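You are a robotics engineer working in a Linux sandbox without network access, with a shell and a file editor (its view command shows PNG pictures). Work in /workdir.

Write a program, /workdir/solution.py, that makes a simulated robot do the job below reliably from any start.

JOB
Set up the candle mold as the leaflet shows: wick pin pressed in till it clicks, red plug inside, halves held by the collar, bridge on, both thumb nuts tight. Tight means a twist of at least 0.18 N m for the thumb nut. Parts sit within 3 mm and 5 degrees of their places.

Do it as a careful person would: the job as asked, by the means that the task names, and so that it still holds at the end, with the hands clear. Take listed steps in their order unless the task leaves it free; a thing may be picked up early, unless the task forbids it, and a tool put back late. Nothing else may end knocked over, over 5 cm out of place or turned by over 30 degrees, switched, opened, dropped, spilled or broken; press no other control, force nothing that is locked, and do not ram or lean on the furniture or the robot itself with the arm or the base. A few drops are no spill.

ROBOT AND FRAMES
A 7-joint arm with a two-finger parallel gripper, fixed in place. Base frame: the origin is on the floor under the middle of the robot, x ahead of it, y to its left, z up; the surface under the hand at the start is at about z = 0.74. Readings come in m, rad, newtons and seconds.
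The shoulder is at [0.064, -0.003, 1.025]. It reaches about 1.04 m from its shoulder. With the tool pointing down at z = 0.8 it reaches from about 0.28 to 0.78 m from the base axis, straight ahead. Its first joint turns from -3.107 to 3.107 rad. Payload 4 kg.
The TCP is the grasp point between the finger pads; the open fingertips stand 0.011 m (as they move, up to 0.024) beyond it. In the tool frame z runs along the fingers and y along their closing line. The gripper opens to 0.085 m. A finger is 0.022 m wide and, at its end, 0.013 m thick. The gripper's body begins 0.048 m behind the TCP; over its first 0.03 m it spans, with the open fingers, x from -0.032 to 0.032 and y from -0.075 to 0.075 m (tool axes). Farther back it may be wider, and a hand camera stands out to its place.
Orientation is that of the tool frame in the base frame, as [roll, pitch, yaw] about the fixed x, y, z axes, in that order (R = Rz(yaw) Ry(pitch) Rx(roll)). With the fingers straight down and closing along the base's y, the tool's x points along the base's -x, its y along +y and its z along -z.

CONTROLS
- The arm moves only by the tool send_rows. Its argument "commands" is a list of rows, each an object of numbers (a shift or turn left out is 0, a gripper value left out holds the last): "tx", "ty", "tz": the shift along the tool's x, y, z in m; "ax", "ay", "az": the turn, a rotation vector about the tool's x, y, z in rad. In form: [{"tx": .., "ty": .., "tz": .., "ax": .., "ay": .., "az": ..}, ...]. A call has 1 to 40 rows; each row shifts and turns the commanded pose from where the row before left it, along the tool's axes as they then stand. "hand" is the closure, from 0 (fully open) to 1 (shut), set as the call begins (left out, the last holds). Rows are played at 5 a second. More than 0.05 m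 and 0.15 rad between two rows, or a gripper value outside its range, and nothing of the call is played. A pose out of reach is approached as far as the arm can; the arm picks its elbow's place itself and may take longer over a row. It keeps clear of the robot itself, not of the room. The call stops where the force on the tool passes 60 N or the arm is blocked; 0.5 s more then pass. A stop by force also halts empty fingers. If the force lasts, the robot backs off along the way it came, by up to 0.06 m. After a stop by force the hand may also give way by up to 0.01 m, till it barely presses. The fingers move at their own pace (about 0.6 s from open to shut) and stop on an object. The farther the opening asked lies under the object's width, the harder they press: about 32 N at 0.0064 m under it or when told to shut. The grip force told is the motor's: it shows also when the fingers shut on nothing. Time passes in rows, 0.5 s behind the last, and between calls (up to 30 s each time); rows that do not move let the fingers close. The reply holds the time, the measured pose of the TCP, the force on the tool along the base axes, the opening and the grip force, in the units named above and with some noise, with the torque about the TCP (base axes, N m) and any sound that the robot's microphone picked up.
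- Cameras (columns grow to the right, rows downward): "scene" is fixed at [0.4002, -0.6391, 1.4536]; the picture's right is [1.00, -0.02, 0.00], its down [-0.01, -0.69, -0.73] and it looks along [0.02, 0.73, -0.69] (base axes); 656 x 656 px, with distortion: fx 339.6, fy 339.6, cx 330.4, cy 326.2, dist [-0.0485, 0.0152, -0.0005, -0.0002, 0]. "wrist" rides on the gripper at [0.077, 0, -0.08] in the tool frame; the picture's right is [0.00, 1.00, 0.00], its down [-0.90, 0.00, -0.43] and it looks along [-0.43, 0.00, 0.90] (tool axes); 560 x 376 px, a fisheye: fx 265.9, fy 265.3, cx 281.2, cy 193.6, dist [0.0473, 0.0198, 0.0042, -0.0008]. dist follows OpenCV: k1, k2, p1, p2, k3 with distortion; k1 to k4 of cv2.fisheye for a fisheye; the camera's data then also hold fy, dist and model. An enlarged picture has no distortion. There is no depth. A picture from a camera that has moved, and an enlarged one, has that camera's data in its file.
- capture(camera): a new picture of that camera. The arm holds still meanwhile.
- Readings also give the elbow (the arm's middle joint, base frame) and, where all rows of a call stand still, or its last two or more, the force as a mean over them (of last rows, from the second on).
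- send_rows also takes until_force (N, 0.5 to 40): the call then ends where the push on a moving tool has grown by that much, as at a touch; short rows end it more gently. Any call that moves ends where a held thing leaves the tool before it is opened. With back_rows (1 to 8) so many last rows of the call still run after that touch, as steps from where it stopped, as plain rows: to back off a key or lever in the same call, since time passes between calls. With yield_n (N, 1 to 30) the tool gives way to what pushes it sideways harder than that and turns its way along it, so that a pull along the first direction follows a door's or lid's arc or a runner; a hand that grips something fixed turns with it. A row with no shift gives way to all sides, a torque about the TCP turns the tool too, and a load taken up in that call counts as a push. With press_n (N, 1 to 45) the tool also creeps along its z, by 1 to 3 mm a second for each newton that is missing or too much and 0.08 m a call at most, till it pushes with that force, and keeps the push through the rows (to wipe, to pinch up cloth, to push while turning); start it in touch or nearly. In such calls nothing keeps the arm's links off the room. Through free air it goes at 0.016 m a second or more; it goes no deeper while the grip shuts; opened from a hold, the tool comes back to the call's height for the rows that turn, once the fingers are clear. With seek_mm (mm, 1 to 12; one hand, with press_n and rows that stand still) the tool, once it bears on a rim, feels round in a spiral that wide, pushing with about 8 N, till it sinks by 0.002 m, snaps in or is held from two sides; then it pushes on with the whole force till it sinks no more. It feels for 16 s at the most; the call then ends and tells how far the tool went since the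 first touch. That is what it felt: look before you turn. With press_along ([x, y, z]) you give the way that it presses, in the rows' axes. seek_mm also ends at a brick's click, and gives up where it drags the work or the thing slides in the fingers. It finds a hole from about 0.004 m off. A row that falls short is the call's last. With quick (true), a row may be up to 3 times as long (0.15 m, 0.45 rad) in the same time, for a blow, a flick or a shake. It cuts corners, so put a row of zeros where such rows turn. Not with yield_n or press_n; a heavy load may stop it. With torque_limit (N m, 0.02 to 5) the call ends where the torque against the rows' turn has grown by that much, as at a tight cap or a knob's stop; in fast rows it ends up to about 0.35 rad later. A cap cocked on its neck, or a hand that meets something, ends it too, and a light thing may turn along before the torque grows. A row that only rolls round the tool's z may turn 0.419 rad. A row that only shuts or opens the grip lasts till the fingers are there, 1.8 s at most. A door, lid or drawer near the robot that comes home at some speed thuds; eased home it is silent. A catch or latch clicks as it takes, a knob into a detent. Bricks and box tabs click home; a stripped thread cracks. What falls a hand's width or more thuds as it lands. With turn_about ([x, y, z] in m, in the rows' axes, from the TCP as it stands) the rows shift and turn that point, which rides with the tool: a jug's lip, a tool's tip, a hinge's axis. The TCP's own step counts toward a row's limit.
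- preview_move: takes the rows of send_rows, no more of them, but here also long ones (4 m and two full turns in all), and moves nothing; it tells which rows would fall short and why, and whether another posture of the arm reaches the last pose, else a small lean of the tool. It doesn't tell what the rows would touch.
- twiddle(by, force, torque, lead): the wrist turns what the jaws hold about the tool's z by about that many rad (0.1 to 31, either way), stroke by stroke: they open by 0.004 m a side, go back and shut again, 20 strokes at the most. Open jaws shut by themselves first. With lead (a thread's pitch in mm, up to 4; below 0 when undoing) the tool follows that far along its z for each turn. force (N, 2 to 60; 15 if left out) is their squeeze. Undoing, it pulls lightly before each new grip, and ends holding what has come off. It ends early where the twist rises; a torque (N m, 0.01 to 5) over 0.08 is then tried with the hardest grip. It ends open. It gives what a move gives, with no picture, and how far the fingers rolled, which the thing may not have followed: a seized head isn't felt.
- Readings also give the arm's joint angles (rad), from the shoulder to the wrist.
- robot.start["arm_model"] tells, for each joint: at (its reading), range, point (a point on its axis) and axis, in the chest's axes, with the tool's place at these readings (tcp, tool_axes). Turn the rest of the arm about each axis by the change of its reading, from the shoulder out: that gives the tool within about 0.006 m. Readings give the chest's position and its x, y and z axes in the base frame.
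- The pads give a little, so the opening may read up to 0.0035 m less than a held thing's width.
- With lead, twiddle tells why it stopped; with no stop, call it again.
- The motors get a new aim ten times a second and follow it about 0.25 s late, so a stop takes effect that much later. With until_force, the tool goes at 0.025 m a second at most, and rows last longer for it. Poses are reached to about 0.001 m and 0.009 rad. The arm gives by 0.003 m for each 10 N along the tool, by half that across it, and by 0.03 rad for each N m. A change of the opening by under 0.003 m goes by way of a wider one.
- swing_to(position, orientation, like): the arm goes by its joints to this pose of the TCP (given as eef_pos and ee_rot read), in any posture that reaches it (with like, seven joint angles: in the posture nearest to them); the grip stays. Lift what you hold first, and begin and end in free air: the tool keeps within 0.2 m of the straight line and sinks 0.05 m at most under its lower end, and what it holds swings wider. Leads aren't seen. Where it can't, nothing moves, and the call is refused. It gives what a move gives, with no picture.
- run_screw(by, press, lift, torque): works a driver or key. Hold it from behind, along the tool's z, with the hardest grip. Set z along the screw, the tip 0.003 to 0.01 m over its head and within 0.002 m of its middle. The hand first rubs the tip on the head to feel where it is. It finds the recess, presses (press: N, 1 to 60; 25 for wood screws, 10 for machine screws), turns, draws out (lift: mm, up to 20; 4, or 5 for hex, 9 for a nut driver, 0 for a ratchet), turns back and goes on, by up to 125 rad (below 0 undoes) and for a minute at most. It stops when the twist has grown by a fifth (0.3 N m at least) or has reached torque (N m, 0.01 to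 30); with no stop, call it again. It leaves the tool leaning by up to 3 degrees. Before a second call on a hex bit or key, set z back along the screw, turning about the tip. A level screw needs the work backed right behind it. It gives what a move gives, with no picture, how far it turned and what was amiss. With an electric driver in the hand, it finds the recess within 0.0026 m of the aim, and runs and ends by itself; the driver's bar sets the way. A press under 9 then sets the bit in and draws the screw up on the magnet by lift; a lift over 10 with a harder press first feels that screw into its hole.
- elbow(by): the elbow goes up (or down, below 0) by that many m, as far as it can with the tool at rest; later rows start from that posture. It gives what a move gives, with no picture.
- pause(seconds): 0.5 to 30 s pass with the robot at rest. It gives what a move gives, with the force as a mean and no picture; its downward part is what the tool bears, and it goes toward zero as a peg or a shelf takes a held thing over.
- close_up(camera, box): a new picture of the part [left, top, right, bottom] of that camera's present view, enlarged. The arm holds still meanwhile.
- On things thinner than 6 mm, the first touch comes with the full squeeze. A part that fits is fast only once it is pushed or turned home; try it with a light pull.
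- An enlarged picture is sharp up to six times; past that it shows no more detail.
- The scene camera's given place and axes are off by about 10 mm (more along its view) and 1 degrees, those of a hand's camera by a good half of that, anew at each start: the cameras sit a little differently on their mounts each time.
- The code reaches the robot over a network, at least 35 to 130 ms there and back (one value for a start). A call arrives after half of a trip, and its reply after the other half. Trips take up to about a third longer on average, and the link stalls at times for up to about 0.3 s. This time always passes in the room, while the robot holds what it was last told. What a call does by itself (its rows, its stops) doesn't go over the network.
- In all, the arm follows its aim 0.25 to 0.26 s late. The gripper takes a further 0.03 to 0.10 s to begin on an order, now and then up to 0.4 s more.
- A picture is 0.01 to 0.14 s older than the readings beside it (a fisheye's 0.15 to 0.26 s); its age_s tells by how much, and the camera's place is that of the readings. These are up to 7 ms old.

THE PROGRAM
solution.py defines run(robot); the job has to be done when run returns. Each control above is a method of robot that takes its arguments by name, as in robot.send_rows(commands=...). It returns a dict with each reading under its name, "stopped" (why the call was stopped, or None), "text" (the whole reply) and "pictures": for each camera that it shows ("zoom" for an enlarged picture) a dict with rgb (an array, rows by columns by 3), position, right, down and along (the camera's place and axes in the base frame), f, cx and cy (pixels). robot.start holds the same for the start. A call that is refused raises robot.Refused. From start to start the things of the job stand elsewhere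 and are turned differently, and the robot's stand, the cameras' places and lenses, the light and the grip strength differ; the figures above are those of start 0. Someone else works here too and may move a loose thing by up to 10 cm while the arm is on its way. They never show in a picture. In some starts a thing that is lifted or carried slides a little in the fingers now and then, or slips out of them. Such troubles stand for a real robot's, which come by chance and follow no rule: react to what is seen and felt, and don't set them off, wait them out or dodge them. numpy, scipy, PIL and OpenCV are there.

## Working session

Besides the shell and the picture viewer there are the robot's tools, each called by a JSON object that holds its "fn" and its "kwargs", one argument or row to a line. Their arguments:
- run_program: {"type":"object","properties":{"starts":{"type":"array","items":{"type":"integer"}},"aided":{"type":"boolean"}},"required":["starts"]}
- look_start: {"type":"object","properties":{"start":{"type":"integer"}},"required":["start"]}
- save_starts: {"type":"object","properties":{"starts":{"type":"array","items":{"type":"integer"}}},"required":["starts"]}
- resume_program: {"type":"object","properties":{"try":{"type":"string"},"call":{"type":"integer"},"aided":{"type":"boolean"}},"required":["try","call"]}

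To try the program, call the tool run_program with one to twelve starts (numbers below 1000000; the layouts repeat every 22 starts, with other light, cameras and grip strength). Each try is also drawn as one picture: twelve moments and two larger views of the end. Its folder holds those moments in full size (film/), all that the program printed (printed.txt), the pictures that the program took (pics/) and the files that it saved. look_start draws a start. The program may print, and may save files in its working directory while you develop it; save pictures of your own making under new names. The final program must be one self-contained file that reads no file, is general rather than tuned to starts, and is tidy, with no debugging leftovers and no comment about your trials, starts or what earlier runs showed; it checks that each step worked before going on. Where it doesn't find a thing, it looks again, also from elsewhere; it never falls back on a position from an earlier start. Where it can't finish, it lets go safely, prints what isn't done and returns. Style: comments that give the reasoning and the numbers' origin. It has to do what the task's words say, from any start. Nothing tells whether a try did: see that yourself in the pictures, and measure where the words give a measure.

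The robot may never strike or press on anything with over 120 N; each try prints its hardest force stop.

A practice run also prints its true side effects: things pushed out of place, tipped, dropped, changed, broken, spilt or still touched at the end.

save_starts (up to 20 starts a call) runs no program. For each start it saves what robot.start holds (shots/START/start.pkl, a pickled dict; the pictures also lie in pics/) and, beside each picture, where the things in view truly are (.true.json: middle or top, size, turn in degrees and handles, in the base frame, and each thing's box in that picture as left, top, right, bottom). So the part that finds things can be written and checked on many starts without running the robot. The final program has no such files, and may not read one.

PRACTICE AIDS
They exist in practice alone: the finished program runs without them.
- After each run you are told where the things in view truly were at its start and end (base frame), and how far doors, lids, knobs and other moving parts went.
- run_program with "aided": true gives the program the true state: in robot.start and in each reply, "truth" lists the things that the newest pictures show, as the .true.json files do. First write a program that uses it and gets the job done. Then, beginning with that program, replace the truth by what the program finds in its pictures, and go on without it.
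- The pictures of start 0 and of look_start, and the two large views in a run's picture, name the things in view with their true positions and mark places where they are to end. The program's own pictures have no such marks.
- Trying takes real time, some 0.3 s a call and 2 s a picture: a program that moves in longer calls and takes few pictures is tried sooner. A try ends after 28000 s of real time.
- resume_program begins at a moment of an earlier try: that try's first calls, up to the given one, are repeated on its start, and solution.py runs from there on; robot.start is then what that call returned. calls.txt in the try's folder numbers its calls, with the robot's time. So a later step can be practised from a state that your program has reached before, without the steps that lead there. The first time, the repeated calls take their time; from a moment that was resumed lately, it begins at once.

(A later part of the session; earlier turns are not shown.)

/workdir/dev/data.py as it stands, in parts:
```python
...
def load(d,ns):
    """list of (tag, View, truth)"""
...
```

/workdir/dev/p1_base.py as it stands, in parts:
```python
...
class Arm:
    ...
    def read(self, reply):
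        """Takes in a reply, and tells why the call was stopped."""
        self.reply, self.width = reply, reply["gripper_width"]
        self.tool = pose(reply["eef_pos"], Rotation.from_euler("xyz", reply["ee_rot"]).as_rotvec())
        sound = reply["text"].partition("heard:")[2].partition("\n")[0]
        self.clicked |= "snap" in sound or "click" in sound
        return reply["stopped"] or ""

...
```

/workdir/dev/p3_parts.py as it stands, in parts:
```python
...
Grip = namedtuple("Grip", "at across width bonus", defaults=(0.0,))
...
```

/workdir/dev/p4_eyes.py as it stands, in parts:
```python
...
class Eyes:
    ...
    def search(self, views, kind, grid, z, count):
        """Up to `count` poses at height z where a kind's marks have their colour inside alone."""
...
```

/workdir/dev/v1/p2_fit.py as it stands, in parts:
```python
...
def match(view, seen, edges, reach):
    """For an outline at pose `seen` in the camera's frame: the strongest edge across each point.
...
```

```bash
cd /workdir/runs/024_start70 && grep -v -E 'search|foot|feel|sight|tip' notes.txt | sed -e 's/np.float64//g; s/array//g; s/Grip(at=/(/; s/across=//; s/, bonus=[0-9.]*//' -e 's/\([0-9]\.[0-9][0-9][0-9]\)[0-9]*/\1/g' | cut -c1-190 | awk -F'[][ ]' '$2<720 || $2==""' | grep -v hold | head -100
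```

```text
[0 t=0] inject [['bridge', 'bring', 0, 0.92], ['wick pin', 'bring', 0, 0.12], ['thumb nut', 'present', 2, 0.34]]
[15 t=32] calib 0.837 [0.74 0.12 0.75] [[ 0.01 -0.9  -0.43  0.07] [ 1.    0.    0.01 -0.  ] [-0.   -0.43  0.9  -0.07] [ 0.    0.    0.    1.  ]]
[27 t=48] step press the pin in
[27 t=48] take wick pin 0.006 [0.81 0.36 0.74] tilt -0.500 ((0, 0, 0.091), ([0., 1., 0.]), width=0.005) None
[41 t=79] shut wick pin 0.005
    ## drop ['wick pin', 'bring', -1, 0.12] at [0.72 0.12 0.97]
[52 t=98] setback press the pin in the wick pin slipped out of the fingers
[67 t=118] step press the pin in
[67 t=118] traces wick pin [(0.046, ([ 0.77, -0.28,  0.75])), (0.027, ([ 0.7 , -0.36,  0.75])), (0.017, ([ 0.69, -0.  ,  0.84])), (0.011, ([0.78, 0.04, 0.75]))]
[77 t=147] views wick pin [ 0.69 -0.    0.84]
[77 t=147] located wick pin 0.000 [(0.0), (0.0)] [ 0.52 -0.74  0.43] | err [  9.8 151.9 104.4] tilt 64.7/98
[87 t=171] views wick pin [ 0.77 -0.28  0.75]
[87 t=171] located wick pin 0.038 [(4.0), (1.0)] [-0.67  0.75  0.03] | err [ -27.8 -341.9    8.9] tilt 88.1/98
[97 t=195] views wick pin [ 0.7  -0.36  0.75]
[97 t=195] located wick pin 0.035 [(2.0), (2.0)] [-1.    0.06  0.03] | err [ -74.1 -391.3    3.2] tilt 88.3/98
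[97 t=195] setback press the pin in no wick pin is to be seen
[112 t=220] step press the pin in
[112 t=220] traces wick pin [(0.1, ([ 0.76, -0.29,  0.75])), (0.072, ([ 0.69, -0.37,  0.75])), (0.023, ([ 0.67, -0.17,  0.84])), (0.017, ([ 0.68, -0.01,  0.84]))]
[123 t=249] views wick pin [ 0.76 -0.29  0.75]
[123 t=249] located wick pin 0.054 [(2.0), (2.0)] [-0.44  0.89 -0.08] | err [ -30.2 -343.3   11.2] tilt 94.8/98
[133 t=274] views wick pin [ 0.69 -0.37  0.75]
[133 t=274] located wick pin 0.043 [(5.0), (3.0)] [-0.05  1.   -0.02] | err [ -74.3 -389.9    2.4] tilt 91.4/98
[133 t=274] setback press the pin in no wick pin is to be seen
[148 t=297] step press the pin in
[148 t=297] traces wick pin [(0.01, ([0.77, 0.03, 0.75])), (0.003, ([0.72, 0.11, 0.77])), (0.001, ([0.69, 0.01, 0.84])), (0.001, ([0.81, 0.35, 0.77]))]
[158 t=324] views wick pin [0.72 0.11 0.77]
[158 t=324] located wick pin 0.645 [(6.0), (2.0)] [ 0.96 -0.22 -0.14] | err [ 0.7 -0.1 -0.9] tilt 97.9/98
[168 t=349] views wick pin [0.75 0.06 0.76]
[168 t=349] located wick pin 0.671 [(2.0), (6.0)] [-0.89 -0.43 -0.13] | err [ 0.4  0.7 -1.3] tilt 97.6/98
[168 t=349] take wick pin -0.011 [0.72 0.11 0.77] tilt 0.400 ((0, 0, 0.091), ([0., 1., 0.]), width=0.005) [-1. -0.  0.]
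[175 t=367] shut wick pin 0.005
[175 t=367] spot 0.016 [0.53 0.27 0.74]
[191 t=404] views wick pin [0.53 0.21 0.74]
[191 t=404] located wick pin 0.843 [(6.0), (2.0)] [-1.   -0.05 -0.  ] | err [ 0.3 -1.  -1.7] tilt 90.2/90
[191 t=404] take wick pin 0.005 [0.53 0.27 0.74] tilt 1.000 ((0, 0, 0.091), ([0., 1., 0.]), width=0.005) None
[199 t=426] shut wick pin 0.005
[214 t=449] pin [0. 0. 0.] [ 0.76  0.26 -3.97] [0.3, 0.8, 2.2]
    !! [215 t=451] ['heard: snap']
[215 t=451] pressed -0.757 [-0.8, 0.3, 6.7] True
[217 t=454] step put the plug on
[236 t=482] take red plug 0.008 [0.63 0.29 0.74] tilt 0.000 ((0, 0, 0.015), ([0., 1., 0.]), width=0.037) None
[247 t=499] shut red plug 0.036
[267 t=526] sits red plug 0.610 [ 0.12 -0.01  1.86] [ 0.17  0.48 -0.  ] | err [-0.1  1.  -0.2] tilt 0.5/0
[267 t=526] step stand the first half
[267 t=526] take mold half 0.010 [0.65 0.14 0.74] tilt 0.000 ((0.011, 0, 0.064), ([0., 1., 0.]), width=0.045) None
[279 t=544] shut mold half 0.046
[300 t=575] sits mold half 0.836 [0.02 0.57 0.64] [-0.33 -0.23 -0.05] | err [-0.1  0.1 -1.4] tilt 0.4/0
[300 t=575] step stand the second half
[300 t=575] take mold half -0.002 [0.87 0.33 0.74] tilt 0.600 (((0.009), (-0.006), 0.064), ([0.56, 0.83, 0.  ]), width=0.045) [0. 0. 1.]
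[310 t=590] shut mold half 0.004
[310 t=590] spot 0.016 [0.65 0.31 0.74]
[316 t=606] take mold half 0.010 [0.65 0.31 0.74] tilt 0.000 ((0.011, 0, 0.064), ([0., 1., 0.]), width=0.045) None
[318 t=609] setback stand the second half the mold half isn't where it was
[327 t=618] sits mold half 0.627 [-0.99  0.27  0.35] [-0.89 -0.55 -0.51] | err [ 0.3  0.  -1.6] tilt 1.0/0
[332 t=623] sits mold half 0.094 [ 1.22 -1.45 -4.17] [-1.33 -0.32 -0.34] | err [ -2.6 -23.8  -6.2] tilt 1.4/0
[344 t=638] step stand the second half
[344 t=638] take mold half 0.008 [0.63 0.32 0.74] tilt 0.000 ((0.011, 0, 0.064), ([-0., -1., -0.]), width=0.045) None
[357 t=659] shut mold half 0.046
    !! [360 t=665] ['heard: thud', 'STOP stopped in row 18: the held thing left the tool; the commanded pose is now the measured one']
[360 t=665] setback stand the second half the mold half slipped out of the fingers
[369 t=677] sits mold half 0.721 [-0.64  0.44  0.62] [-0.65 -0.34 -0.38] | err [-0.1 -0.  -1.4] tilt 0.7/0
[374 t=682] sits mold half 0.094 [ 0.26 -1.56  3.4 ] [ 0.98 -0.62  0.21] | err [ -1.  -23.3   1.4] tilt 1.2/0
[387 t=700] step stand the second half
[387 t=700] traces mold half [(0.668, ([0.96, 0.33, 0.81])), (0.651, ([0.73, 0.23, 0.75])), (0.575, ([ 0.34, -0.22,  0.75])), (0.537, ([ 0.34, -0.34,  0.77]))]
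[397 t=726] views mold half [0.73 0.23 0.75]
[397 t=726] located mold half 0.812 [(1.153), (0.978)] [ 0.96 -0.27 -0.07] | err [ 1.1  0.4 -0.8] tilt 94.1/94
[397 t=726] take mold half -0.009 [0.74 0.2  0.75] tilt -0.000 (((0.010), (-0.003), 0.064), ([0.3 , 0.96, 0.  ]), width=0.045) [ 0.96 -0.3  -0.  ]
[404 t=744] shut mold half 0.044
[404 t=744] spot 0.016 [0.68 0.27 0.75]
[420 t=781] views mold half [0.65 0.3  0.76]
[420 t=781] located mold half 0.815 [(1.042), (0.853)] [ 1.   -0.01  0.01] | err [0.2 0.9 0.5] tilt 89.3/90
[420 t=781] take mold half 0.003 [0.68 0.27 0.74] tilt -0.600 ((0.011, 0, 0.064), ([0., 1., 0.]), width=0.045) [0. 0. 1.]
[431 t=803] shut mold half 0.046
[431 t=803] spot 0.017 [0.61 0.34 0.74]
    !! [432 t=805] ['STOP stopped in row 6: the held thing left the tool; the commanded pose is now the measured one']
[432 t=805] setback stand the second half the mold half slipped out of the fingers
[441 t=815] sits mold half 0.721 [-0.89  0.3   0.71] [-0.74 -0.41 -0.23] | err [ 0.1  0.1 -1.3] tilt 0.8/0
[446 t=820] sits mold half 0.102 [ 1.28 -1.85 -4.49] [-1.37 -0.15 -0.4 ] | err [ -3.1 -23.6  -6.6] tilt 1.4/0
[458 t=834] step stand the second half
[458 t=834] traces mold half [(0.742, ([0.67, 0.29, 0.75])), (0.204, ([0.63, 0.23, 0.81])), (0.131, ([0.4 , 0.64, 0.81])), (0.073, ([0.71, 0.23, 0.84]))]
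[469 t=861] views mold half [0.67 0.29 0.75]
[469 t=861] located mold half 0.820 [(1.126), (0.913)] [ 1.   -0.02  0.  ] | err [-0.2  0.6  0.3] tilt 89.7/90
[469 t=861] take mold half 0.002 [0.69 0.27 0.74] tilt -0.600 ((0.011, 0, 0.064), ([0., 1., 0.]), width=0.045) [0. 0. 1.]
[478 t=882] shut mold half 0.046
[478 t=882] spot 0.017 [0.61 0.34 0.74]
    !! [479 t=884] ['STOP stopped in row 6: the held thing left the tool; the commanded pose is now the measured one']
[479 t=884] setback stand the second half the mold half slipped out of the fingers
[488 t=894] sits mold half 0.852 [-0.58  0.4  -0.3 ] [ 0.01 -0.02  0.03] | err [-0.4 -0.2 -2.4] tilt 0.0/0
[493 t=899] sits mold half 0.098 [ 1.37 -1.93 -3.93] [-1.42 -0.29 -0.52] | err [ -3.  -24.2  -6. ] tilt 1.4/0
[506 t=915] step stand the second half
[506 t=915] traces mold half [(0.748, ([0.67, 0.29, 0.75])), (0.721, ([0.39, 0.63, 0.84])), (0.704, ([0.96, 0.3 , 0.77])), (0.559, ([0.34, 0.27, 0.84]))]
[517 t=940] views mold half [0.67 0.29 0.75]
[517 t=940] located mold half 0.819 [(1.127), (0.919)] [ 1.   -0.02 -0.01] | err [-0.   0.1  0.4] tilt 90.3/90
[517 t=940] take mold half 0.002 [0.69 0.27 0.74] tilt -0.600 ((0.011, 0, 0.064), ([0., 1., 0.]), width=0.045) [0. 0. 1.]
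[523 t=959] shut mold half 0.046
[523 t=959] spot 0.017 [0.61 0.34 0.74]
[529 t=976] take mold half 0.011 [0.61 0.34 0.74] tilt 0.000 ((0.011, 0, 0.064), ([0., 1., 0.]), width=0.045) None
[541 t=992] shut mold half 0.046
    !! [544 t=996] ['STOP stopped in row 8: the held thing left the tool; the commanded pose is now the measured one']
[544 t=996] setback stand the second half the mold half slipped out of the fingers
```

View /workdir/runs/024_start72/n043_hold.jpg

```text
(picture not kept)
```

```bash
cd /workdir/runs/024_start70 && cat > /workdir/dev/calls.py <<'E'
import pickle,sys,numpy as np
np.set_printoptions(precision=3,suppress=True,linewidth=200)
L=pickle.load(open('log.pkl','rb'))
for a in sys.argv[1:]:
    i,j=map(int,a.split('-'))
    for k in range(i,j+1):
        n,kw,r=L[k]
        print(k,n[:5],'t=%.0f'%r['t'],len(kw.get('commands',[])),{q:v for q,v in kw.items() if q in('hand','until_force')},np.array(r['eef_pos']),'w=%.4f g=%.0f'%(r['gripper_width'],r['grip_force']),r['ft_force'],np.array(r['joint angles']).round(1) if 'J' in __import__('os').environ else '',(r['stopped'] or '')[:60])
    print()
E
python3 /workdir/dev/calls.py 357-360 430-432 478-479 523-524 541-544; grep -v -E 'search|foot|feel|sight|tip' notes.txt | sed -e 's/np.float64//g; s/array//g; s/Grip(at=/(/; s/across=//; s/, bonus=[0-9.]*//' -e 's/\([0-9]\.[0-9][0-9][0-9]\)[0-9]*/\1/g' | cut -c1-190 | awk '/^\[544 /{f=1} f' | grep -v -E 'hold|views|step|spot' | head -70
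```

```text
357 send_ t=659 3 {'hand': 1.0} [0.636 0.328 0.817] w=0.0456 g=32 [0.9, -0.2, 0.2]  
[544 t=996] setback stand the second half the mold half slipped out of the fingers
[552 t=1004] sits mold half 0.820 [-0.5   0.54 -0.4 ] [-0.87  0.09 -0.08] | err [ 0.2  0.  -2.5] tilt 0.9/0
[557 t=1008] sits mold half 0.102 [-0.32 -0.16  7.88] [ 0.5  -0.59  0.03] | err [  0.3 -22.5   5.9] tilt 0.8/0
[569 t=1025] traces mold half [(0.751, ([0.65, 0.18, 0.75])), (0.671, ([0.96, 0.33, 0.81])), (0.571, ([ 0.34, -0.22,  0.75])), (0.54, ([ 0.34, -0.34,  0.77]))]
[580 t=1051] located mold half 0.892 [(1.377), (1.144)] [-1.   -0.06  0.  ] | err [ 0.5 -0.7  0.8] tilt 89.9/90
[580 t=1051] take mold half -0.002 [0.68 0.15 0.76] tilt -0.600 ((0.002, 0, 0.03), ([-0., -1., -0.]), width=0.061) [0. 0. 1.]
[587 t=1070] shut mold half 0.062
[593 t=1089] take mold half 0.009 [0.59 0.17 0.74] tilt 0.000 ((0.011, 0, 0.064), ([0., 1., 0.]), width=0.045) None
[605 t=1109] shut mold half 0.046
    !! [608 t=1114] ['STOP stopped in row 13: the held thing left the tool; the commanded pose is now the measured one']
[608 t=1114] setback stand the second half the mold half slipped out of the fingers
[616 t=1124] sits mold half 0.119 [ 0.19  0.41 -5.48] [ 2.78  0.07 -4.95] | err [ -2.1 -11.1  -8.6] tilt 2.8/18
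[621 t=1128] sits mold half 0.074 [-0.07 -1.12  6.33] [-2.72  3.59  1.54] | err [ -3.6 -31.7   2.6] tilt 4.5/18
[633 t=1143] traces mold half [(0.762, ([0.53, 0.16, 0.75])), (0.119, ([0.76, 0.15, 0.81])), (0.097, ([0.53, 0.09, 0.84])), (0.051, ([0.51, 0.23, 0.75]))]
[644 t=1170] located mold half 0.894 [(1.346), (1.113)] [-0.99  0.1  -0.03] | err [ 0.6 -0.1  0.5] tilt 91.6/90
[644 t=1170] take mold half -0.002 [0.53 0.12 0.76] tilt -0.600 ((0.002, 0, 0.03), ([-0., -1., -0.]), width=0.061) [0. 0. 1.]
[650 t=1188] shut mold half 0.062
[656 t=1205] take mold half 0.009 [0.54 0.14 0.74] tilt 0.000 ((0.011, 0, 0.064), ([0., 1., 0.]), width=0.045) None
[667 t=1224] shut mold half 0.046
[678 t=1236] setback stand the first half something is in the way
[691 t=1261] sits mold half 0.094 [ 0.56 -0.56 -3.67] [ 4.62 -0.91 -5.28] | err [ -1.7 -10.4  -6.5] tilt 4.7/18
[696 t=1266] sits mold half 0.078 [-0.31 -0.12  8.2 ] [-2.64  1.25  3.96] | err [ -1.3 -33.6   4.9] tilt 2.9/18
[708 t=1281] traces mold half [(0.716, ([0.39, 0.63, 0.84])), (0.699, ([0.96, 0.3 , 0.77])), (0.557, ([0.34, 0.27, 0.81])), (0.519, ([0.34, 0.58, 0.77]))]
[718 t=1307] located mold half 0.177 [(5.56), (5.54)] [-0.22 -0.67  0.71] | err [ 88.8  34.  125.3] tilt 44.4/18
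[728 t=1332] located mold half 0.167 [(1.386), (1.321)] [-0.8   0.43  0.42] | err [-292.5  135.9  221.1] tilt 65.3/0
[738 t=1357] located mold half 0.144 [(1.3), (1.218)] [-0.97 -0.06 -0.24] | err [-303.9  430.4  196.5] tilt 104.1/0
[748 t=1382] located mold half 0.109 [(1.144), (1.062)] [ 0.93 -0.35  0.07] | err [-239.2  508.8  152.5] tilt 86.0/0
[748 t=1382] take mold half 0.009 [0.59 0.14 0.74] tilt 0.000 ((0.011, 0, 0.064), ([0., 1., 0.]), width=0.045) None
[759 t=1406] shut mold half 0.046
[852 t=1496] setback stand the first half the mold half doesn't go on
[866 t=1523] sits mold half 0.074 [-0.08  0.73 -5.  ] [ 2.05  1.31 -0.88] | err [-19.1 -23.5  -6.3] tilt 2.4/43
[871 t=1528] sits mold half 0.066 [ 0.37 -0.62  6.75] [-2.38  0.21 -0.75] | err [-19.6 -45.7   5.6] tilt 2.4/43
[883 t=1545] traces mold half [(0.655, ([0.96, 0.34, 0.81])), (0.586, ([ 0.34, -0.22,  0.75])), (0.569, ([ 0.34, -0.08,  0.81])), (0.542, ([ 0.34, -0.35,  0.77]))]
[893 t=1572] located mold half 0.213 [(4.965), (4.308)] [ 0.56 -0.8  -0.23] | err [ 40.   16.6 187.1] tilt 103.1/43
    !! [898 t=1595] ['out of reach, approached as far as the arm can: row 12 (row 12: joint 4 at its end (1 is at the shoulder); short by 0.007 m and 0.105 rad)']
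[898 t=1595] setback stand the first half the arm didn't get there
[906 t=1605] sits mold half 0.086 [ 0.37  0.21 -4.9 ] [2.69 1.12 3.94] | err [-20.  -23.1  -6.2] tilt 2.9/43
[911 t=1610] sits mold half 0.049 [ 0.94 -1.28  3.92] [ 0.17  1.44 -0.43] | err [-18.4 -45.5   2.5] tilt 1.5/43
[923 t=1625] traces mold half [(0.382, ([0.77, 0.16, 0.81])), (0.057, ([0.78, 0.23, 0.75])), (0.053, ([0.72, 0.11, 0.84])), (0.037, ([0.82, 0.11, 0.75]))]
[933 t=1650] located mold half 0.591 [(0.59), (0.487)] [-0.63  0.26  0.73] | err [ 0.   0.1 -1.8] tilt 42.8/43
[933 t=1650] take mold half -0.035 [0.74 0.12 0.77] tilt -0.000 (((0.009), (-0.006), 0.064), ([-0.56, -0.83, -0.  ]), width=0.045) [0. 0. 1.]
[940 t=1667] setback stand the first half something is in the way
[949 t=1676] sits mold half 0.082 [-0.02  2.14  0.08] [3.27 2.89 3.21] | err [-22.1 -25.5  -0.5] tilt 4.4/45
[954 t=1681] sits mold half 0.066 [ 0.59 -1.45  6.18] [-1.9  -0.51  1.15] | err [-19.6 -47.3   6.2] tilt 2.0/45
[966 t=1696] traces mold half [(0.725, ([0.39, 0.63, 0.84])), (0.708, ([0.96, 0.3 , 0.75])), (0.568, ([0.34, 0.27, 0.84])), (0.542, ([ 0.34, -0.03,  0.77]))]
[976 t=1722] located mold half 0.178 [(6.103), (5.996)] [0.58 0.64 0.5 ] | err [ 79.2  32.2 110. ] tilt 59.9/45
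[986 t=1748] located mold half 0.195 [(1.184), (1.135)] [-0.8  -0.14 -0.59] | err [-275.5  119.8  164.4] tilt 126.1/0
    !! [992 t=1767] ['out of reach, approached as far as the arm can: row 9 (row 9: joint 4 at its end (1 is at the shoulder); short by 0.004 m and 0.087 rad)']
[992 t=1767] setback stand the first half the arm didn't get there
[1001 t=1779] sits mold half 0.086 [1.01 0.38 0.45] [5.07 4.13 4.35] | err [-22.2 -25.3  -0.2] tilt 6.5/45
[1006 t=1783] sits mold half 0.066 [ 0.23 -0.75  6.66] [-2.27  0.7  -1.31] | err [-20.2 -46.    6.5] tilt 2.4/45
[1018 t=1800] traces mold half [(0.664, ([0.96, 0.33, 0.81])), (0.577, ([ 0.34, -0.22,  0.75])), (0.545, ([ 0.34, -0.08,  0.77])), (0.54, ([ 0.34, -0.33,  0.77]))]
[1028 t=1826] located mold half 0.191 [(4.728), (4.683)] [ 0.07 -0.27  0.96] | err [ 47.3  32.8 162.3] tilt 16.1/45
    !! [1033 t=1847] ['out of reach, approached as far as the arm can: row 10 (row 10: joint 4 at its end (1 is at the shoulder); short by 0.005 m and 0.087 rad)']
[1033 t=1847] setback stand the first half the arm didn't get there
[1041 t=1858] sits mold half 0.082 [-0.74  0.39 -5.57] [ 2.26  0.4  -0.61] | err [-18.8 -24.5  -5.7] tilt 2.3/45
[1046 t=1862] sits mold half 0.061 [ 0.73 -0.9   6.86] [-2.07  0.55 -0.81] | err [-19.4 -46.8   6.7] tilt 2.1/45
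[1058 t=1876] traces mold half [(0.387, ([0.77, 0.17, 0.81])), (0.057, ([0.73, 0.11, 0.84])), (0.057, ([0.78, 0.24, 0.75])), (0.043, ([0.92, 0.33, 0.75]))]
[1068 t=1902] located mold half 0.623 [(0.64), (0.53)] [-0.65  0.27  0.71] | err [ 1.   0.3 -1.5] tilt 45.2/45
[1068 t=1902] take mold half -0.033 [0.74 0.12 0.77] tilt 0.000 (((0.009), (-0.006), 0.064), ([-0.56, -0.83, -0.  ]), width=0.045) [0. 0. 1.]
[1075 t=1920] shut mold half 0.008
[1081 t=1937] take mold half 0.010 [0.66 0.29 0.74] tilt 0.000 ((0.011, 0, 0.064), ([0., 1., 0.]), width=0.045) None
[1083 t=1943] setback stand the first half the mold half isn't where it wasTraceback (most recent call last):
  File "/workdir/dev/calls.py", line 8, in <module>
    print(k,n[:5],'t=%.0f'%r['t'],len(kw.get('commands',[])),{q:v for q,v in kw.items() if q in('hand','until_force')},np.array(r['eef_pos']),'w=%.4f g=%.0f'%(r['gripper_width'],r['grip_force']),r['ft_force'],np.array(r['joint angles']).round(1) if 'J' in __import__('os').environ else '',(r['stopped'] or '')[:60])
                           ~^^^^^
KeyError: 't'
```

```bash
cd /workdir/runs/024_start70 && sed -i "s/r\['t'\]/r.get('t',0)/; s/        print(k,/        if 'eef_pos' in r: print(k,/" /workdir/dev/calls.py && python3 /workdir/dev/calls.py 357-360 430-432 478-479 523-524 541-544 605-608 667-672; grep -E '^\[(358|542|606|668|760|280) ' notes.txt; cd ..; grep -h -B3 'left the tool' 019*/notes.txt 024_start7[123]/notes.txt | grep -E 'left|shut|hold' | cut -c1-120
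```

```text
357 send_ t=659 3 {'hand': 1.0} [0.636 0.328 0.817] w=0.0456 g=32 [0.9, -0.2, 0.2]  
359 send_ t=661 6 {} [0.637 0.328 0.951] w=0.0456 g=33 [-0.2, 0.0, -0.3]  
360 send_ t=665 19 {} [0.726 0.165 0.951] w=0.0000 g=25 [0.6, -0.9, 0.0]  stopped in row 18: the held thing left the tool; the command

430 send_ t=802 2 {} [0.637 0.33  0.765] w=0.0634 g=0 [0.6, 0.4, 0.4]  
431 send_ t=803 3 {'hand': 1.0} [0.637 0.33  0.765] w=0.0456 g=32 [-0.7, 0.4, 0.2]  
432 send_ t=805 6 {} [0.636 0.33  0.893] w=0.0000 g=26 [-0.8, 0.0, 0.4]  stopped in row 6: the held thing left the tool; the commande

478 send_ t=882 3 {'hand': 1.0} [0.644 0.322 0.765] w=0.0460 g=33 [0.0, -0.4, -0.2]  
479 send_ t=884 6 {} [0.645 0.323 0.888] w=0.0000 g=26 [0.5, 0.1, 1.5]  stopped in row 6: the held thing left the tool; the commande

523 send_ t=959 3 {'hand': 1.0} [0.644 0.32  0.765] w=0.0458 g=32 [-1.3, 0.7, 2.0]  
524 send_ t=961 6 {} [0.645 0.321 0.9  ] w=0.0458 g=32 [0.4, 0.0, -0.9]  

541 send_ t=992 3 {'hand': 1.0} [0.62  0.33  0.816] w=0.0461 g=33 [-0.1, 0.4, -0.2]  
543 send_ t=994 6 {} [0.62  0.33  0.951] w=0.0461 g=33 [-0.2, 0.3, -0.5]  
544 send_ t=996 9 {} [0.725 0.114 0.952] w=0.0002 g=24 [0.9, -3.7, 1.2]  stopped in row 8: the held thing left the tool; the commande

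605 send_ t=1109 3 {'hand': 1.0} [0.59  0.181 0.817] w=0.0460 g=32 [0.2, 0.1, 2.0]  
607 send_ t=1111 6 {} [0.59  0.181 0.952] w=0.0460 g=32 [-0.2, 0.1, -0.2]  
608 send_ t=1114 26 {} [0.658 0.138 0.952] w=0.0001 g=27 [-0.1, 0.3, 0.2]  stopped in row 13: the held thing left the tool; the command

667 send_ t=1224 3 {'hand': 1.0} [0.529 0.151 0.818] w=0.0461 g=33 [-0.3, 0.2, 0.7]  
669 send_ t=1226 6 {} [0.529 0.15  0.953] w=0.0461 g=33 [0.3, -0.1, -0.6]  
670 send_ t=1228 8 {} [0.731 0.153 0.951] w=0.0461 g=33 [0.4, 0.7, -0.7]  
672 send_ t=1229 1 {} [0.73  0.152 0.953] w=0.0461 g=33 [1.1, 0.0, -1.8]  

[280 t=544] hold mold half 0.770 0.762 [-0.17 -0.25  0.  ] [0.   0.   0.81] | err [ 0.3 -0.1 -1.6] tilt 0.0/0
[358 t=659] hold mold half 0.705 0.221 [-0.24  0.2   0.  ] [-0.   -0.    0.44] | err [-0.1  0.  -1.6] tilt 0.0/0
[542 t=992] hold mold half 0.877 0.877 [0.11 0.04 0.  ] [-0.   -0.   -0.28] | err [-0.2 -0.3 -1.6] tilt 0.0/0
[606 t=1109] hold mold half 0.893 0.902 [-0.08 -0.42 -0.  ] [-0.   -0.    0.44] | err [ 0.4 -0.4 -1.6] tilt 0.0/0
[668 t=1224] hold mold half 0.836 0.836 [ 0.29 -0.66 -0.  ] [ 0.   -0.    0.26] | err [ 0.6 -0.7 -1.6] tilt 0.0/0
[760 t=1406] hold mold half 0.918 0.918 [0.8  0.17 0.  ] [ 0.    0.   -0.16] | err [ 0.4  0.2 -1.6] tilt 0.0/0
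[75 t=138] shut red plug 0.037
[76 t=138] hold red plug 0.956 [0.05 0.14 0.  ] [-0.  0.  0.] | err [-0.4 -0.6 -0.3] tilt 0.0/0
    !! [78 t=143] ['heard: thud', 'STOP stopped in row 8: the held thing left the tool; the commanded pose is now the me
[134 t=227] shut mold half 0.046
[135 t=227] hold mold half 0.877 [0.36 0.03 0.  ] [-0.    0.   -0.22] | err [-0.4  0.6 -0.3] tilt 0.0/0
    !! [136 t=229] ['STOP stopped in row 6: the held thing left the tool; the commanded pose is now the measured one']
[42 t=82] shut wick pin 0.005
[43 t=82] hold wick pin 0.588 [-1.52  0.49  0.  ] [-0.02  0.    0.  ] | err [ 1.4 -0.3 -0.6] tilt 1.9/2
    !! [48 t=92] ['STOP stopped in row 23: the held thing left the tool; the commanded pose is now the measured one']
[206 t=375] shut wick pin 0.005
    !! [209 t=386] ['STOP stopped in row 28: the held thing left the tool; the commanded pose is now the measured one']
```

```bash
cd /workdir/runs && python3 - <<'E'
import glob,re,numpy as np
for d in sorted(glob.glob('01[5-9]*')+glob.glob('02[14]*')):
    try: L=open(d+'/notes.txt').read().split('\n')
    except: continue
    lifts=sum(' shut ' in l for l in L); sl=sum('left the tool' in l for l in L)
    out=[]
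    for l in L:
        m=re.search(r'hold ([a-z ]+) ([\d. ]+)\[(.*?)\] \[(.*?)\]',l)
        if m:
            a,b=np.array(m[3].split(),float),np.array(m[4].split(),float)
            if np.abs(a).max()>1.8 or np.abs(b).max()>2: out.append(l[:130])
    print(d,'lifts',lifts,'slips',sl)
    for o in out[:4]: print('     ',o)
E
```

```text
019_start25 lifts 5 slips 2
019_start45 lifts 9 slips 0
019_start46 lifts 9 slips 0
019_start48 lifts 1 slips 1
019_start50 lifts 11 slips 0
019_start60 lifts 10 slips 0
      [270 t=574] hold thumb nut 0.950 [ 0.8  -0.01 -3.48] [-0.07 -0.61 -0.  ] | err [-0.1  0.1  0.5] tilt 0.7/1
      [276 t=580] hold thumb nut 0.983 [ 0.36  0.02 -0.25] [ 0.   -2.08 -0.  ] | err [-0.3 -0.6  0.1] tilt 1.7/2
021_start25 lifts 8 slips 0
      [47 t=86] hold wick pin 0.800 0.800 [10.1  -0.36  0.  ] [0.19 0.   0.  ] | err [ 4.4  9.  -0.9] tilt 1.5/2
      [54 t=101] hold wick pin 0.838 0.963 [-6.16  0.12 -0.28] [-0.12  1.18 -0.  ] | err [ 5.1 -1.6 -1. ] tilt 1.2/0
      [58 t=109] hold wick pin 0.963 0.975 [-2.78  0.13 -0.63] [0.02 1.48 0.  ] | err [ 4.2 -0.6 -0.5] tilt 1.7/1
      [131 t=210] hold mold half 0.844 0.926 [-5.19 -0.93 -1.85] [-0.61  0.86  2.24] | err [-0.2 -0.5 -2.3] tilt 1.1/3
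021_start48 lifts 9 slips 0
      [42 t=74] hold wick pin 0.863 0.863 [ 9.34 -0.03  0.  ] [ 0.31 -0.   -0.  ] | err [ 4.5  8.1 -0.6] tilt 1.6/2
      [49 t=89] hold wick pin 0.863 0.988 [-4.59 -0.41 -1.5 ] [-0.4   0.95 -0.  ] | err [ 5.1 -1.  -1.2] tilt 1.0/1
      [55 t=98] hold wick pin 0.963 0.975 [-2.21  0.07 -0.64] [ 0.01  1.2  -0.  ] | err [ 4.3 -0.8 -2.5] tilt 1.6/1
024_start70 lifts 18 slips 5
      [42 t=79] hold wick pin 0.850 0.850 [9.96 0.45 0.  ] [0.16 0.   0.  ] | err [ 5.6  8.4 -2.1] tilt 1.7/2
      [49 t=94] hold wick pin 0.812 0.963 [-5.36 -0.14 -1.  ] [-0.09  1.56  0.  ] | err [ 6.8 -1.2 -2.5] tilt 1.5/0
      [205 t=436] hold wick pin 0.912 0.938 [ 1.51 -0.06 -3.16] [ 0.78 -0.2   0.  ] | err [ 2.9 -0.5 -3. ] tilt 1.0/1
      [253 t=504] hold red plug 0.765 0.765 [-0.2   0.    1.08] [ 0.22 -2.29  0.  ] | err [ 0.5  1.3 -0. ] tilt 2.3/0
024_start71 lifts 12 slips 0
      [47 t=86] hold wick pin 0.938 0.963 [ 1.16 -0.03 -2.11] [-0.08  0.15  0.  ] | err [ 0.9  1.9 -1.7] tilt 0.2/0
      [58 t=102] hold wick pin 0.738 0.762 [-4.34  0.75  0.1 ] [ 0.48  2.67 -0.  ] | err [0.5 1.3 0.1] tilt 2.3/1
      [70 t=115] hold wick pin 0.963 0.975 [ 0.85 -0.79 -2.04] [-0.53 -0.07 -0.  ] | err [ 0.3  2.9 -2.5] tilt 0.6/1
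      [82 t=132] hold wick pin 0.562 0.625 [-4.83  1.72  0.15] [1.3  2.96 0.  ] | err [0.3 1.5 0.1] tilt 2.5/1
024_start72 lifts 2 slips 1
      [43 t=78] hold wick pin 0.838 0.838 [10.37  0.3   0.  ] [ 0.07 -0.   -0.  ] | err [-3.3  9.7 -1.1] tilt 1.6/2
      [50 t=92] hold wick pin 1.000 1.000 [ -1.18  -0.14 -10.26] [-0.19 -2.72 -0.  ] | err [  5.6  -1.8 -10.2] tilt 2.8/0
024_start73 lifts 12 slips 0
      [43 t=83] hold wick pin 0.825 0.825 [10.   -0.73  0.  ] [-0.12  0.    0.  ] | err [ 0.1 10.  -1. ] tilt 1.8/2
      [50 t=98] hold wick pin 0.838 0.988 [-3.35 -0.1  -2.35] [-0.07  1.15 -0.  ] | err [ 8.6 -2.1 -2.9] tilt 1.2/0
      [55 t=107] hold wick pin 0.950 0.975 [-3.05  0.16 -1.06] [0.09 1.92 0.  ] | err [ 7.  -1.6 -4.2] tilt 1.9/1
```

View /workdir/runs/024_start70/n606_hold.jpg

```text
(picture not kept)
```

```bash
cd /workdir/runs && cat > /workdir/dev/nt.sh <<'E'
#!/bin/bash
# nt.sh folder from to [exclude]
sed -e 's/np.float64//g; s/array//g; s/Grip(at=/(/; s/across=//; s/, bonus=[-0-9.]*//; s/mold //; s/thumb //; s/wick //; s/red //' -e 's/\([0-9]\.[0-9][0-9][0-9]\)[0-9]*/\1/g; s/  */ /g' /workdir/runs/$1/notes.txt | awk -v a=$2 -v b=$3 '{if(match($0,/\[[0-9]+ t=/)) n=substr($0,RSTART+1,RLENGTH-4)+0; if(n>=a&&n<=b) print}' | grep -v -E "${4:-search|views|] step|spot}" | cut -c1-175
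E
chmod +x /workdir/dev/nt.sh; /workdir/dev/nt.sh 024_start71 27 100; /workdir/dev/nt.sh 024_start71 100 999 'search|views|] step|spot|hold|foot|sight|tip|shut|feel';  /workdir/dev/nt.sh 024_start73 0 999 'search|views|] step|spot|hold|foot|sight|tip|shut|feel|sits|calib'
```

```text
[27 t=48] take pin 0.006 [0.76 0.41 0.75] tilt -0.500 ((0, 0, 0.091), ([0., 1., 0.]), width=0.005) None
[32 t=68] sight pin 0.992 [ 1.35 -1.27 0.03] | err [-0.7 -0.8 -0.4] tilt 1.8/2
[36 t=73] sight pin 1.000 [0.41 0.06 0.01] | err [-0.3 -0.8 -0.4] tilt 1.8/2
[41 t=80] shut pin 0.005
[42 t=80] hold pin 0.600 0.738 [0.74 0.34 0. ] [0.1 0. 0. ] | err [-0.4 0. -0.4] tilt 1.7/2
[45 t=85] foot 0.894 [-0.66 0.72 0. ] 0.894 | err [-0.6 0.4 0.1] tilt 0.0/0
[47 t=86] hold pin 0.938 0.963 [ 1.16 -0.03 -2.11] [-0.08 0.15 0. ] | err [ 0.9 1.9 -1.7] tilt 0.2/0
[53 t=96] hold pin 0.925 0.925 [ 0.55 0. -0.65] [ 0.02 -0.34 0. ] | err [ 1.1 2.1 -2.7] tilt 0.4/0
[56 t=100] pin [0. 0. 0.] [ 0.42 -0.17 -2.17] [-0.6, -0.3, 0.4]
[57 t=102] pressed 8.428 [-1.8, -0.2, 17.2] False
[58 t=102] hold pin 0.738 0.762 [-4.34 0.75 0.1 ] [ 0.48 2.67 -0. ] | err [0.5 1.3 0.1] tilt 2.3/1
[64 t=108] pin [0. 0. 0.] [-0.49 0.76 -4.32] [1.9, -0.6, -1.1]
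[65 t=110] pressed 1.901 [1.4, -0.8, 6.3] False
[65 t=110] setback press the pin in the pin doesn't click into its hole
[68 t=113] foot 0.952 [-0.92 -0.2 0. ] 0.952 | err [0.5 0.2 0.1] tilt 0.0/0
[70 t=115] hold pin 0.963 0.975 [ 0.85 -0.79 -2.04] [-0.53 -0.07 -0. ] | err [ 0.3 2.9 -2.5] tilt 0.6/1
[76 t=125] hold pin 0.812 0.812 [ 0.75 0. -0.84] [ 0.08 -0.19 0. ] | err [ 0.8 2.6 -2.6] tilt 0.5/0
[80 t=130] pin [0. 0. 0.] [-0.19 -0.3 -2.45] [0.3, 0.6, 1.0]
[81 t=132] pressed 8.123 [-2.7, -0.7, 17.6] False
[82 t=132] hold pin 0.562 0.625 [-4.83 1.72 0.15] [1.3 2.96 0. ] | err [0.3 1.5 0.1] tilt 2.5/1
[88 t=138] pin [0. 0. 0.] [ 0.03 0.79 -0.04] [-0.5, -0.2, 0.8]
[89 t=138] hold pin 0.750 0.787 [-2.91 -1.35 0.07] [-0.99 1.92 -0. ] | err [0.8 1.5 0.1] tilt 2.7/1
[92 t=142] pin [-0.87 -0.5 0. ] [-0.75 -0.63 -3.13] [-0.2, 0.5, 0.4]
 !! [93 t=144] ['heard: snap']
[93 t=144] pressed 0.483 [-1.2, -0.3, 8.3] True
[113 t=176] take plug 0.008 [0.57 0.32 0.74] tilt 0.000 ((0, 0, 0.015), ([0., 1., 0.]), width=0.037) None
 ## drop ['plug', 'bring', -1, 0.38] at [0.69 0.17 0.9 ]
[136 t=206] setback put the plug on the plug slipped out of the fingers
[145 t=214] sits plug 0.882 [0.51 0.8 0.75] [ 0.07 -0.1 0. ] | err [-0.1 0.3 0.3] tilt 0.1/0
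[157 t=230] take half 0.011 [0.56 0.16 0.74] tilt 0.000 ((0.011, 0, 0.064), ([0., 1., 0.]), width=0.045) None
[189 t=281] sits half 0.844 [ 0.2 -0.91 -0.16] [-0.31 -0.09 0.28] | err [ 0.3 -0.4 -0.6] tilt 0.3/0
[189 t=281] take half 0.011 [0.67 0.33 0.74] tilt 0.000 ((0.011, 0, 0.064), ([0., 1., 0.]), width=0.045) None
[222 t=323] sits half 0.836 [-0.48 0.36 -0.19] [ 0.86 -0.48 0.55] | err [ 0.7 0. -0.5] tilt 1.0/0
[222 t=323] take collar 0.008 [0.54 0.07 0.74] tilt 0.000 ((0, 0, 0.013), ([0., 1., 0.]), width=0.058) None
[248 t=361] sits collar 0.717 [0.8 0.78 0.66] [-0.36 0.06 0. ] | err [0.3 0.1 0.2] tilt 0.4/0
[253 t=366] take bridge 0.008 [ 0.74 -0.04 0.74] tilt 0.000 ((0, 0, 0.011), ([0., 1., 0.]), width=0.02) None
 ## drop ['bridge', 'present', -1, 0.75] at [0.69 0.17 0.9 ]
[270 t=390] setback lay the bridge on the bridge slipped out of the fingers
[278 t=397] sits bridge 0.637 [-0.35 0.47 1.03] [0.14 0.02 0.24] | err [0.2 0.6 0.6] tilt 0.1/0
[290 t=412] take nut 0.008 [ 0.64 -0.13 0.74] tilt 0.000 ((0, 0, 0.013), ([0., 1., 0.]), width=0.027) None
[305 t=436] setback start the first nut the nut slipped out of the fingers
[313 t=446] sits nut 0.142 [1.14 0.4 0.61] [ 0. 0.58 -0. ] | err [ 55.6 295.2 108.2] tilt 0.6/0
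[325 t=461] traces nut [(0.599, ([ 0.63, -0.07, 0.75])), (0.572, ([ 0.64, -0.14, 0.75])), (0.401, ([ 0.73, -0.21, 0.81])), (0.372, ([ 0.67, -0.27, 0.84]))]
[335 t=484] located nut 0.821 [(0.905), (0.896)] [ 0.02 -0. 1. ] | err [-0.2 0.2 0.5] tilt 1.2/0
[335 t=484] take nut 0.008 [ 0.63 -0.07 0.74] tilt 0.000 ((0, 0, 0.013), ([0., 1., 0.]), width=0.027) None
[364 t=523] sits nut 0.908 [0.23 0.45 6.73] [-0.51 -0.21 -0. ] | err [ 0.7 -0.2 0.3] tilt 0.6/0
[364 t=523] traces nut [(0.599, ([ 0.63, -0.07, 0.75])), (0.573, ([ 0.64, -0.14, 0.75])), (0.4, ([ 0.73, -0.21, 0.81])), (0.372, ([ 0.67, -0.27, 0.84]))]
[375 t=547] located nut 0.936 [(0.579), (0.523)] [ 0.04 -0.07 -1. ] | err [-0.3 0.6 1. ] tilt 175.2/180
[385 t=571] located nut 0.807 [(0.878), (0.803)] [ 0.03 -0.1 -0.99] | err [-0.4 -0.1 1.2] tilt 174.0/180
[385 t=571] take nut -0.008 [ 0.64 -0.14 0.76] tilt -0.600 ((0, 0, 0.013), ([0., 1., 0.]), width=0.027) [ 1. -0. -0.]
[414 t=636] located nut 0.890 [(0.764), (0.661)] [-0.09 1. -0.01] | err [-0.6 -0.1 0.7] tilt 90.4/90
[414 t=636] take nut -0.002 [ 0.62 -0.11 0.75] tilt -0.600 ((0, 0, 0.013), ([0., 1., 0.]), width=0.027) [0. 0. 1.]
[438 t=696] located nut 0.777 [(0.834), (0.822)] [ 0.2 -0.45 -0.87] | err [-1.4 0.2 5.6] tilt 150.5/0
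[438 t=696] take nut -0.008 [ 0.65 -0.07 0.76] tilt -0.200 ((0, 0, 0.013), ([0., 1., 0.]), width=0.027) [ 1. -0. -0.]
[460 t=752] located nut 0.887 [(1.018), (1.015)] [-0.04 -0.01 1. ] | err [-0.4 -0.1 -0. ] tilt 2.3/0
[460 t=752] take nut 0.008 [ 0.64 -0.08 0.74] tilt 0.000 ((0, 0, 0.013), ([0., 1., 0.]), width=0.027) None
[492 t=794] sits nut 0.825 [-0.19 0.06 6.48] [-0.62 -0.11 0. ] | err [ 0.6 -0.3 0.1] tilt 0.6/0
[28 t=52] take pin 0.006 [0.71 0.41 0.75] tilt -0.500 ((0, 0, 0.091), ([0., 1., 0.]), width=0.005) None
[58 t=111] pin [0. 0. 0.] [ 0.64 -0.4 -2.51] [0.2, -0.3, 0.3]
[59 t=113] pressed 6.674 [-1.1, -1.0, 14.9] False
[66 t=120] pin [0. 0. 0.] [ 0.93 -0.62 -3.94] [1.5, -0.5, 0.8]
 !! [67 t=122] ['heard: snap']
[67 t=122] pressed 0.306 [-1.0, -0.9, 6.3] True
[89 t=150] take plug 0.008 [0.56 0.38 0.74] tilt 0.000 ((0, 0, 0.015), ([0., 1., 0.]), width=0.037) None
[103 t=170] setback put the plug on the plug slipped out of the fingers
[144 t=232] traces plug [(0.697, ([0.56, 0.38, 0.75])), (0.124, ([0.55, 0.34, 0.81])), (0.062, ([0.55, 0.29, 0.81])), (0.056, ([0.57, 0.43, 0.84]))]
[155 t=255] located plug 0.967 [(1.172), (1.172)] [-0.02 0. 1. ] | err [-0.1 0.1 -0.5] tilt 1.1/0
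[155 t=255] take plug 0.008 [0.56 0.39 0.74] tilt 0.000 ((0, 0, 0.015), ([0., 1., 0.]), width=0.037) None
[190 t=309] take half 0.011 [0.63 0.33 0.74] tilt 0.000 ((0.011, 0, 0.064), ([0., 1., 0.]), width=0.045) None
[207 t=333] setback stand the first half the half slipped out of the fingers
[233 t=366] traces half [(0.803, ([0.56, 0.3 , 0.75])), (0.392, ([0.96, 0.37, 0.84])), (0.392, ([0.34, 0.69, 0.84])), (0.235, ([ 0.69, -0.21, 0.84]))]
[243 t=393] located half 0.865 [(1.394), (1.167)] [-1. -0.06 -0.01] | err [-0.7 0.1 1.8] tilt 90.8/90
[243 t=393] take half -0.002 [0.57 0.26 0.76] tilt -0.600 ((0.002, 0, 0.03), ([-0., -1., -0.]), width=0.061) [0. 0. 1.]
[260 t=435] take half 0.009 [0.5 0.28 0.74] tilt 0.000 ((0.011, 0, 0.064), ([0., 1., 0.]), width=0.045) None
[294 t=489] take half 0.008 [0.54 0.46 0.74] tilt 0.000 ((0.011, 0, 0.064), ([-0., -1., -0.]), width=0.045) None
[326 t=540] take collar 0.008 [0.47 0.12 0.74] tilt 0.000 ((0, 0, 0.013), ([0., 1., 0.]), width=0.058) None
[333 t=551] setback slide the collar on the collar isn't where it was
[366 t=589] take collar 0.008 [0.49 0.19 0.74] tilt 0.000 ((0, 0, 0.013), ([0., 1., 0.]), width=0.058) None
[412 t=662] take bridge 0.008 [0.66 0.01 0.74] tilt 0.000 ((0, 0, 0.011), ([0., 1., 0.]), width=0.02) None
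[428 t=685] setback lay the bridge on the bridge slipped out of the fingers
[454 t=720] traces bridge [(0.142, ([0.67, 0.01, 0.75])), (0.138, ([0.96, 0.32, 0.84])), (0.027, ([ 0.96, -0.29, 0.75])), (0.021, ([0.39, 0.69, 0.84]))]
[465 t=745] located bridge 0.681 [(0.662), (0.661)] [-0. 0.05 1. ] | err [-0.3 -0.3 -0.3] tilt 3.1/0
[465 t=745] take bridge 0.007 [0.66 0.01 0.74] tilt 0.000 ((0, 0, 0.011), ([0., 1., 0.]), width=0.02) None
[495 t=795] take nut 0.008 [ 0.66 -0.07 0.74] tilt 0.000 ((0, 0, 0.013), ([0., 1., 0.]), width=0.027) None
[525 t=833] take nut 0.008 [ 0.54 -0.06 0.74] tilt 0.000 ((0, 0, 0.013), ([0., 1., 0.]), width=0.027) None
```

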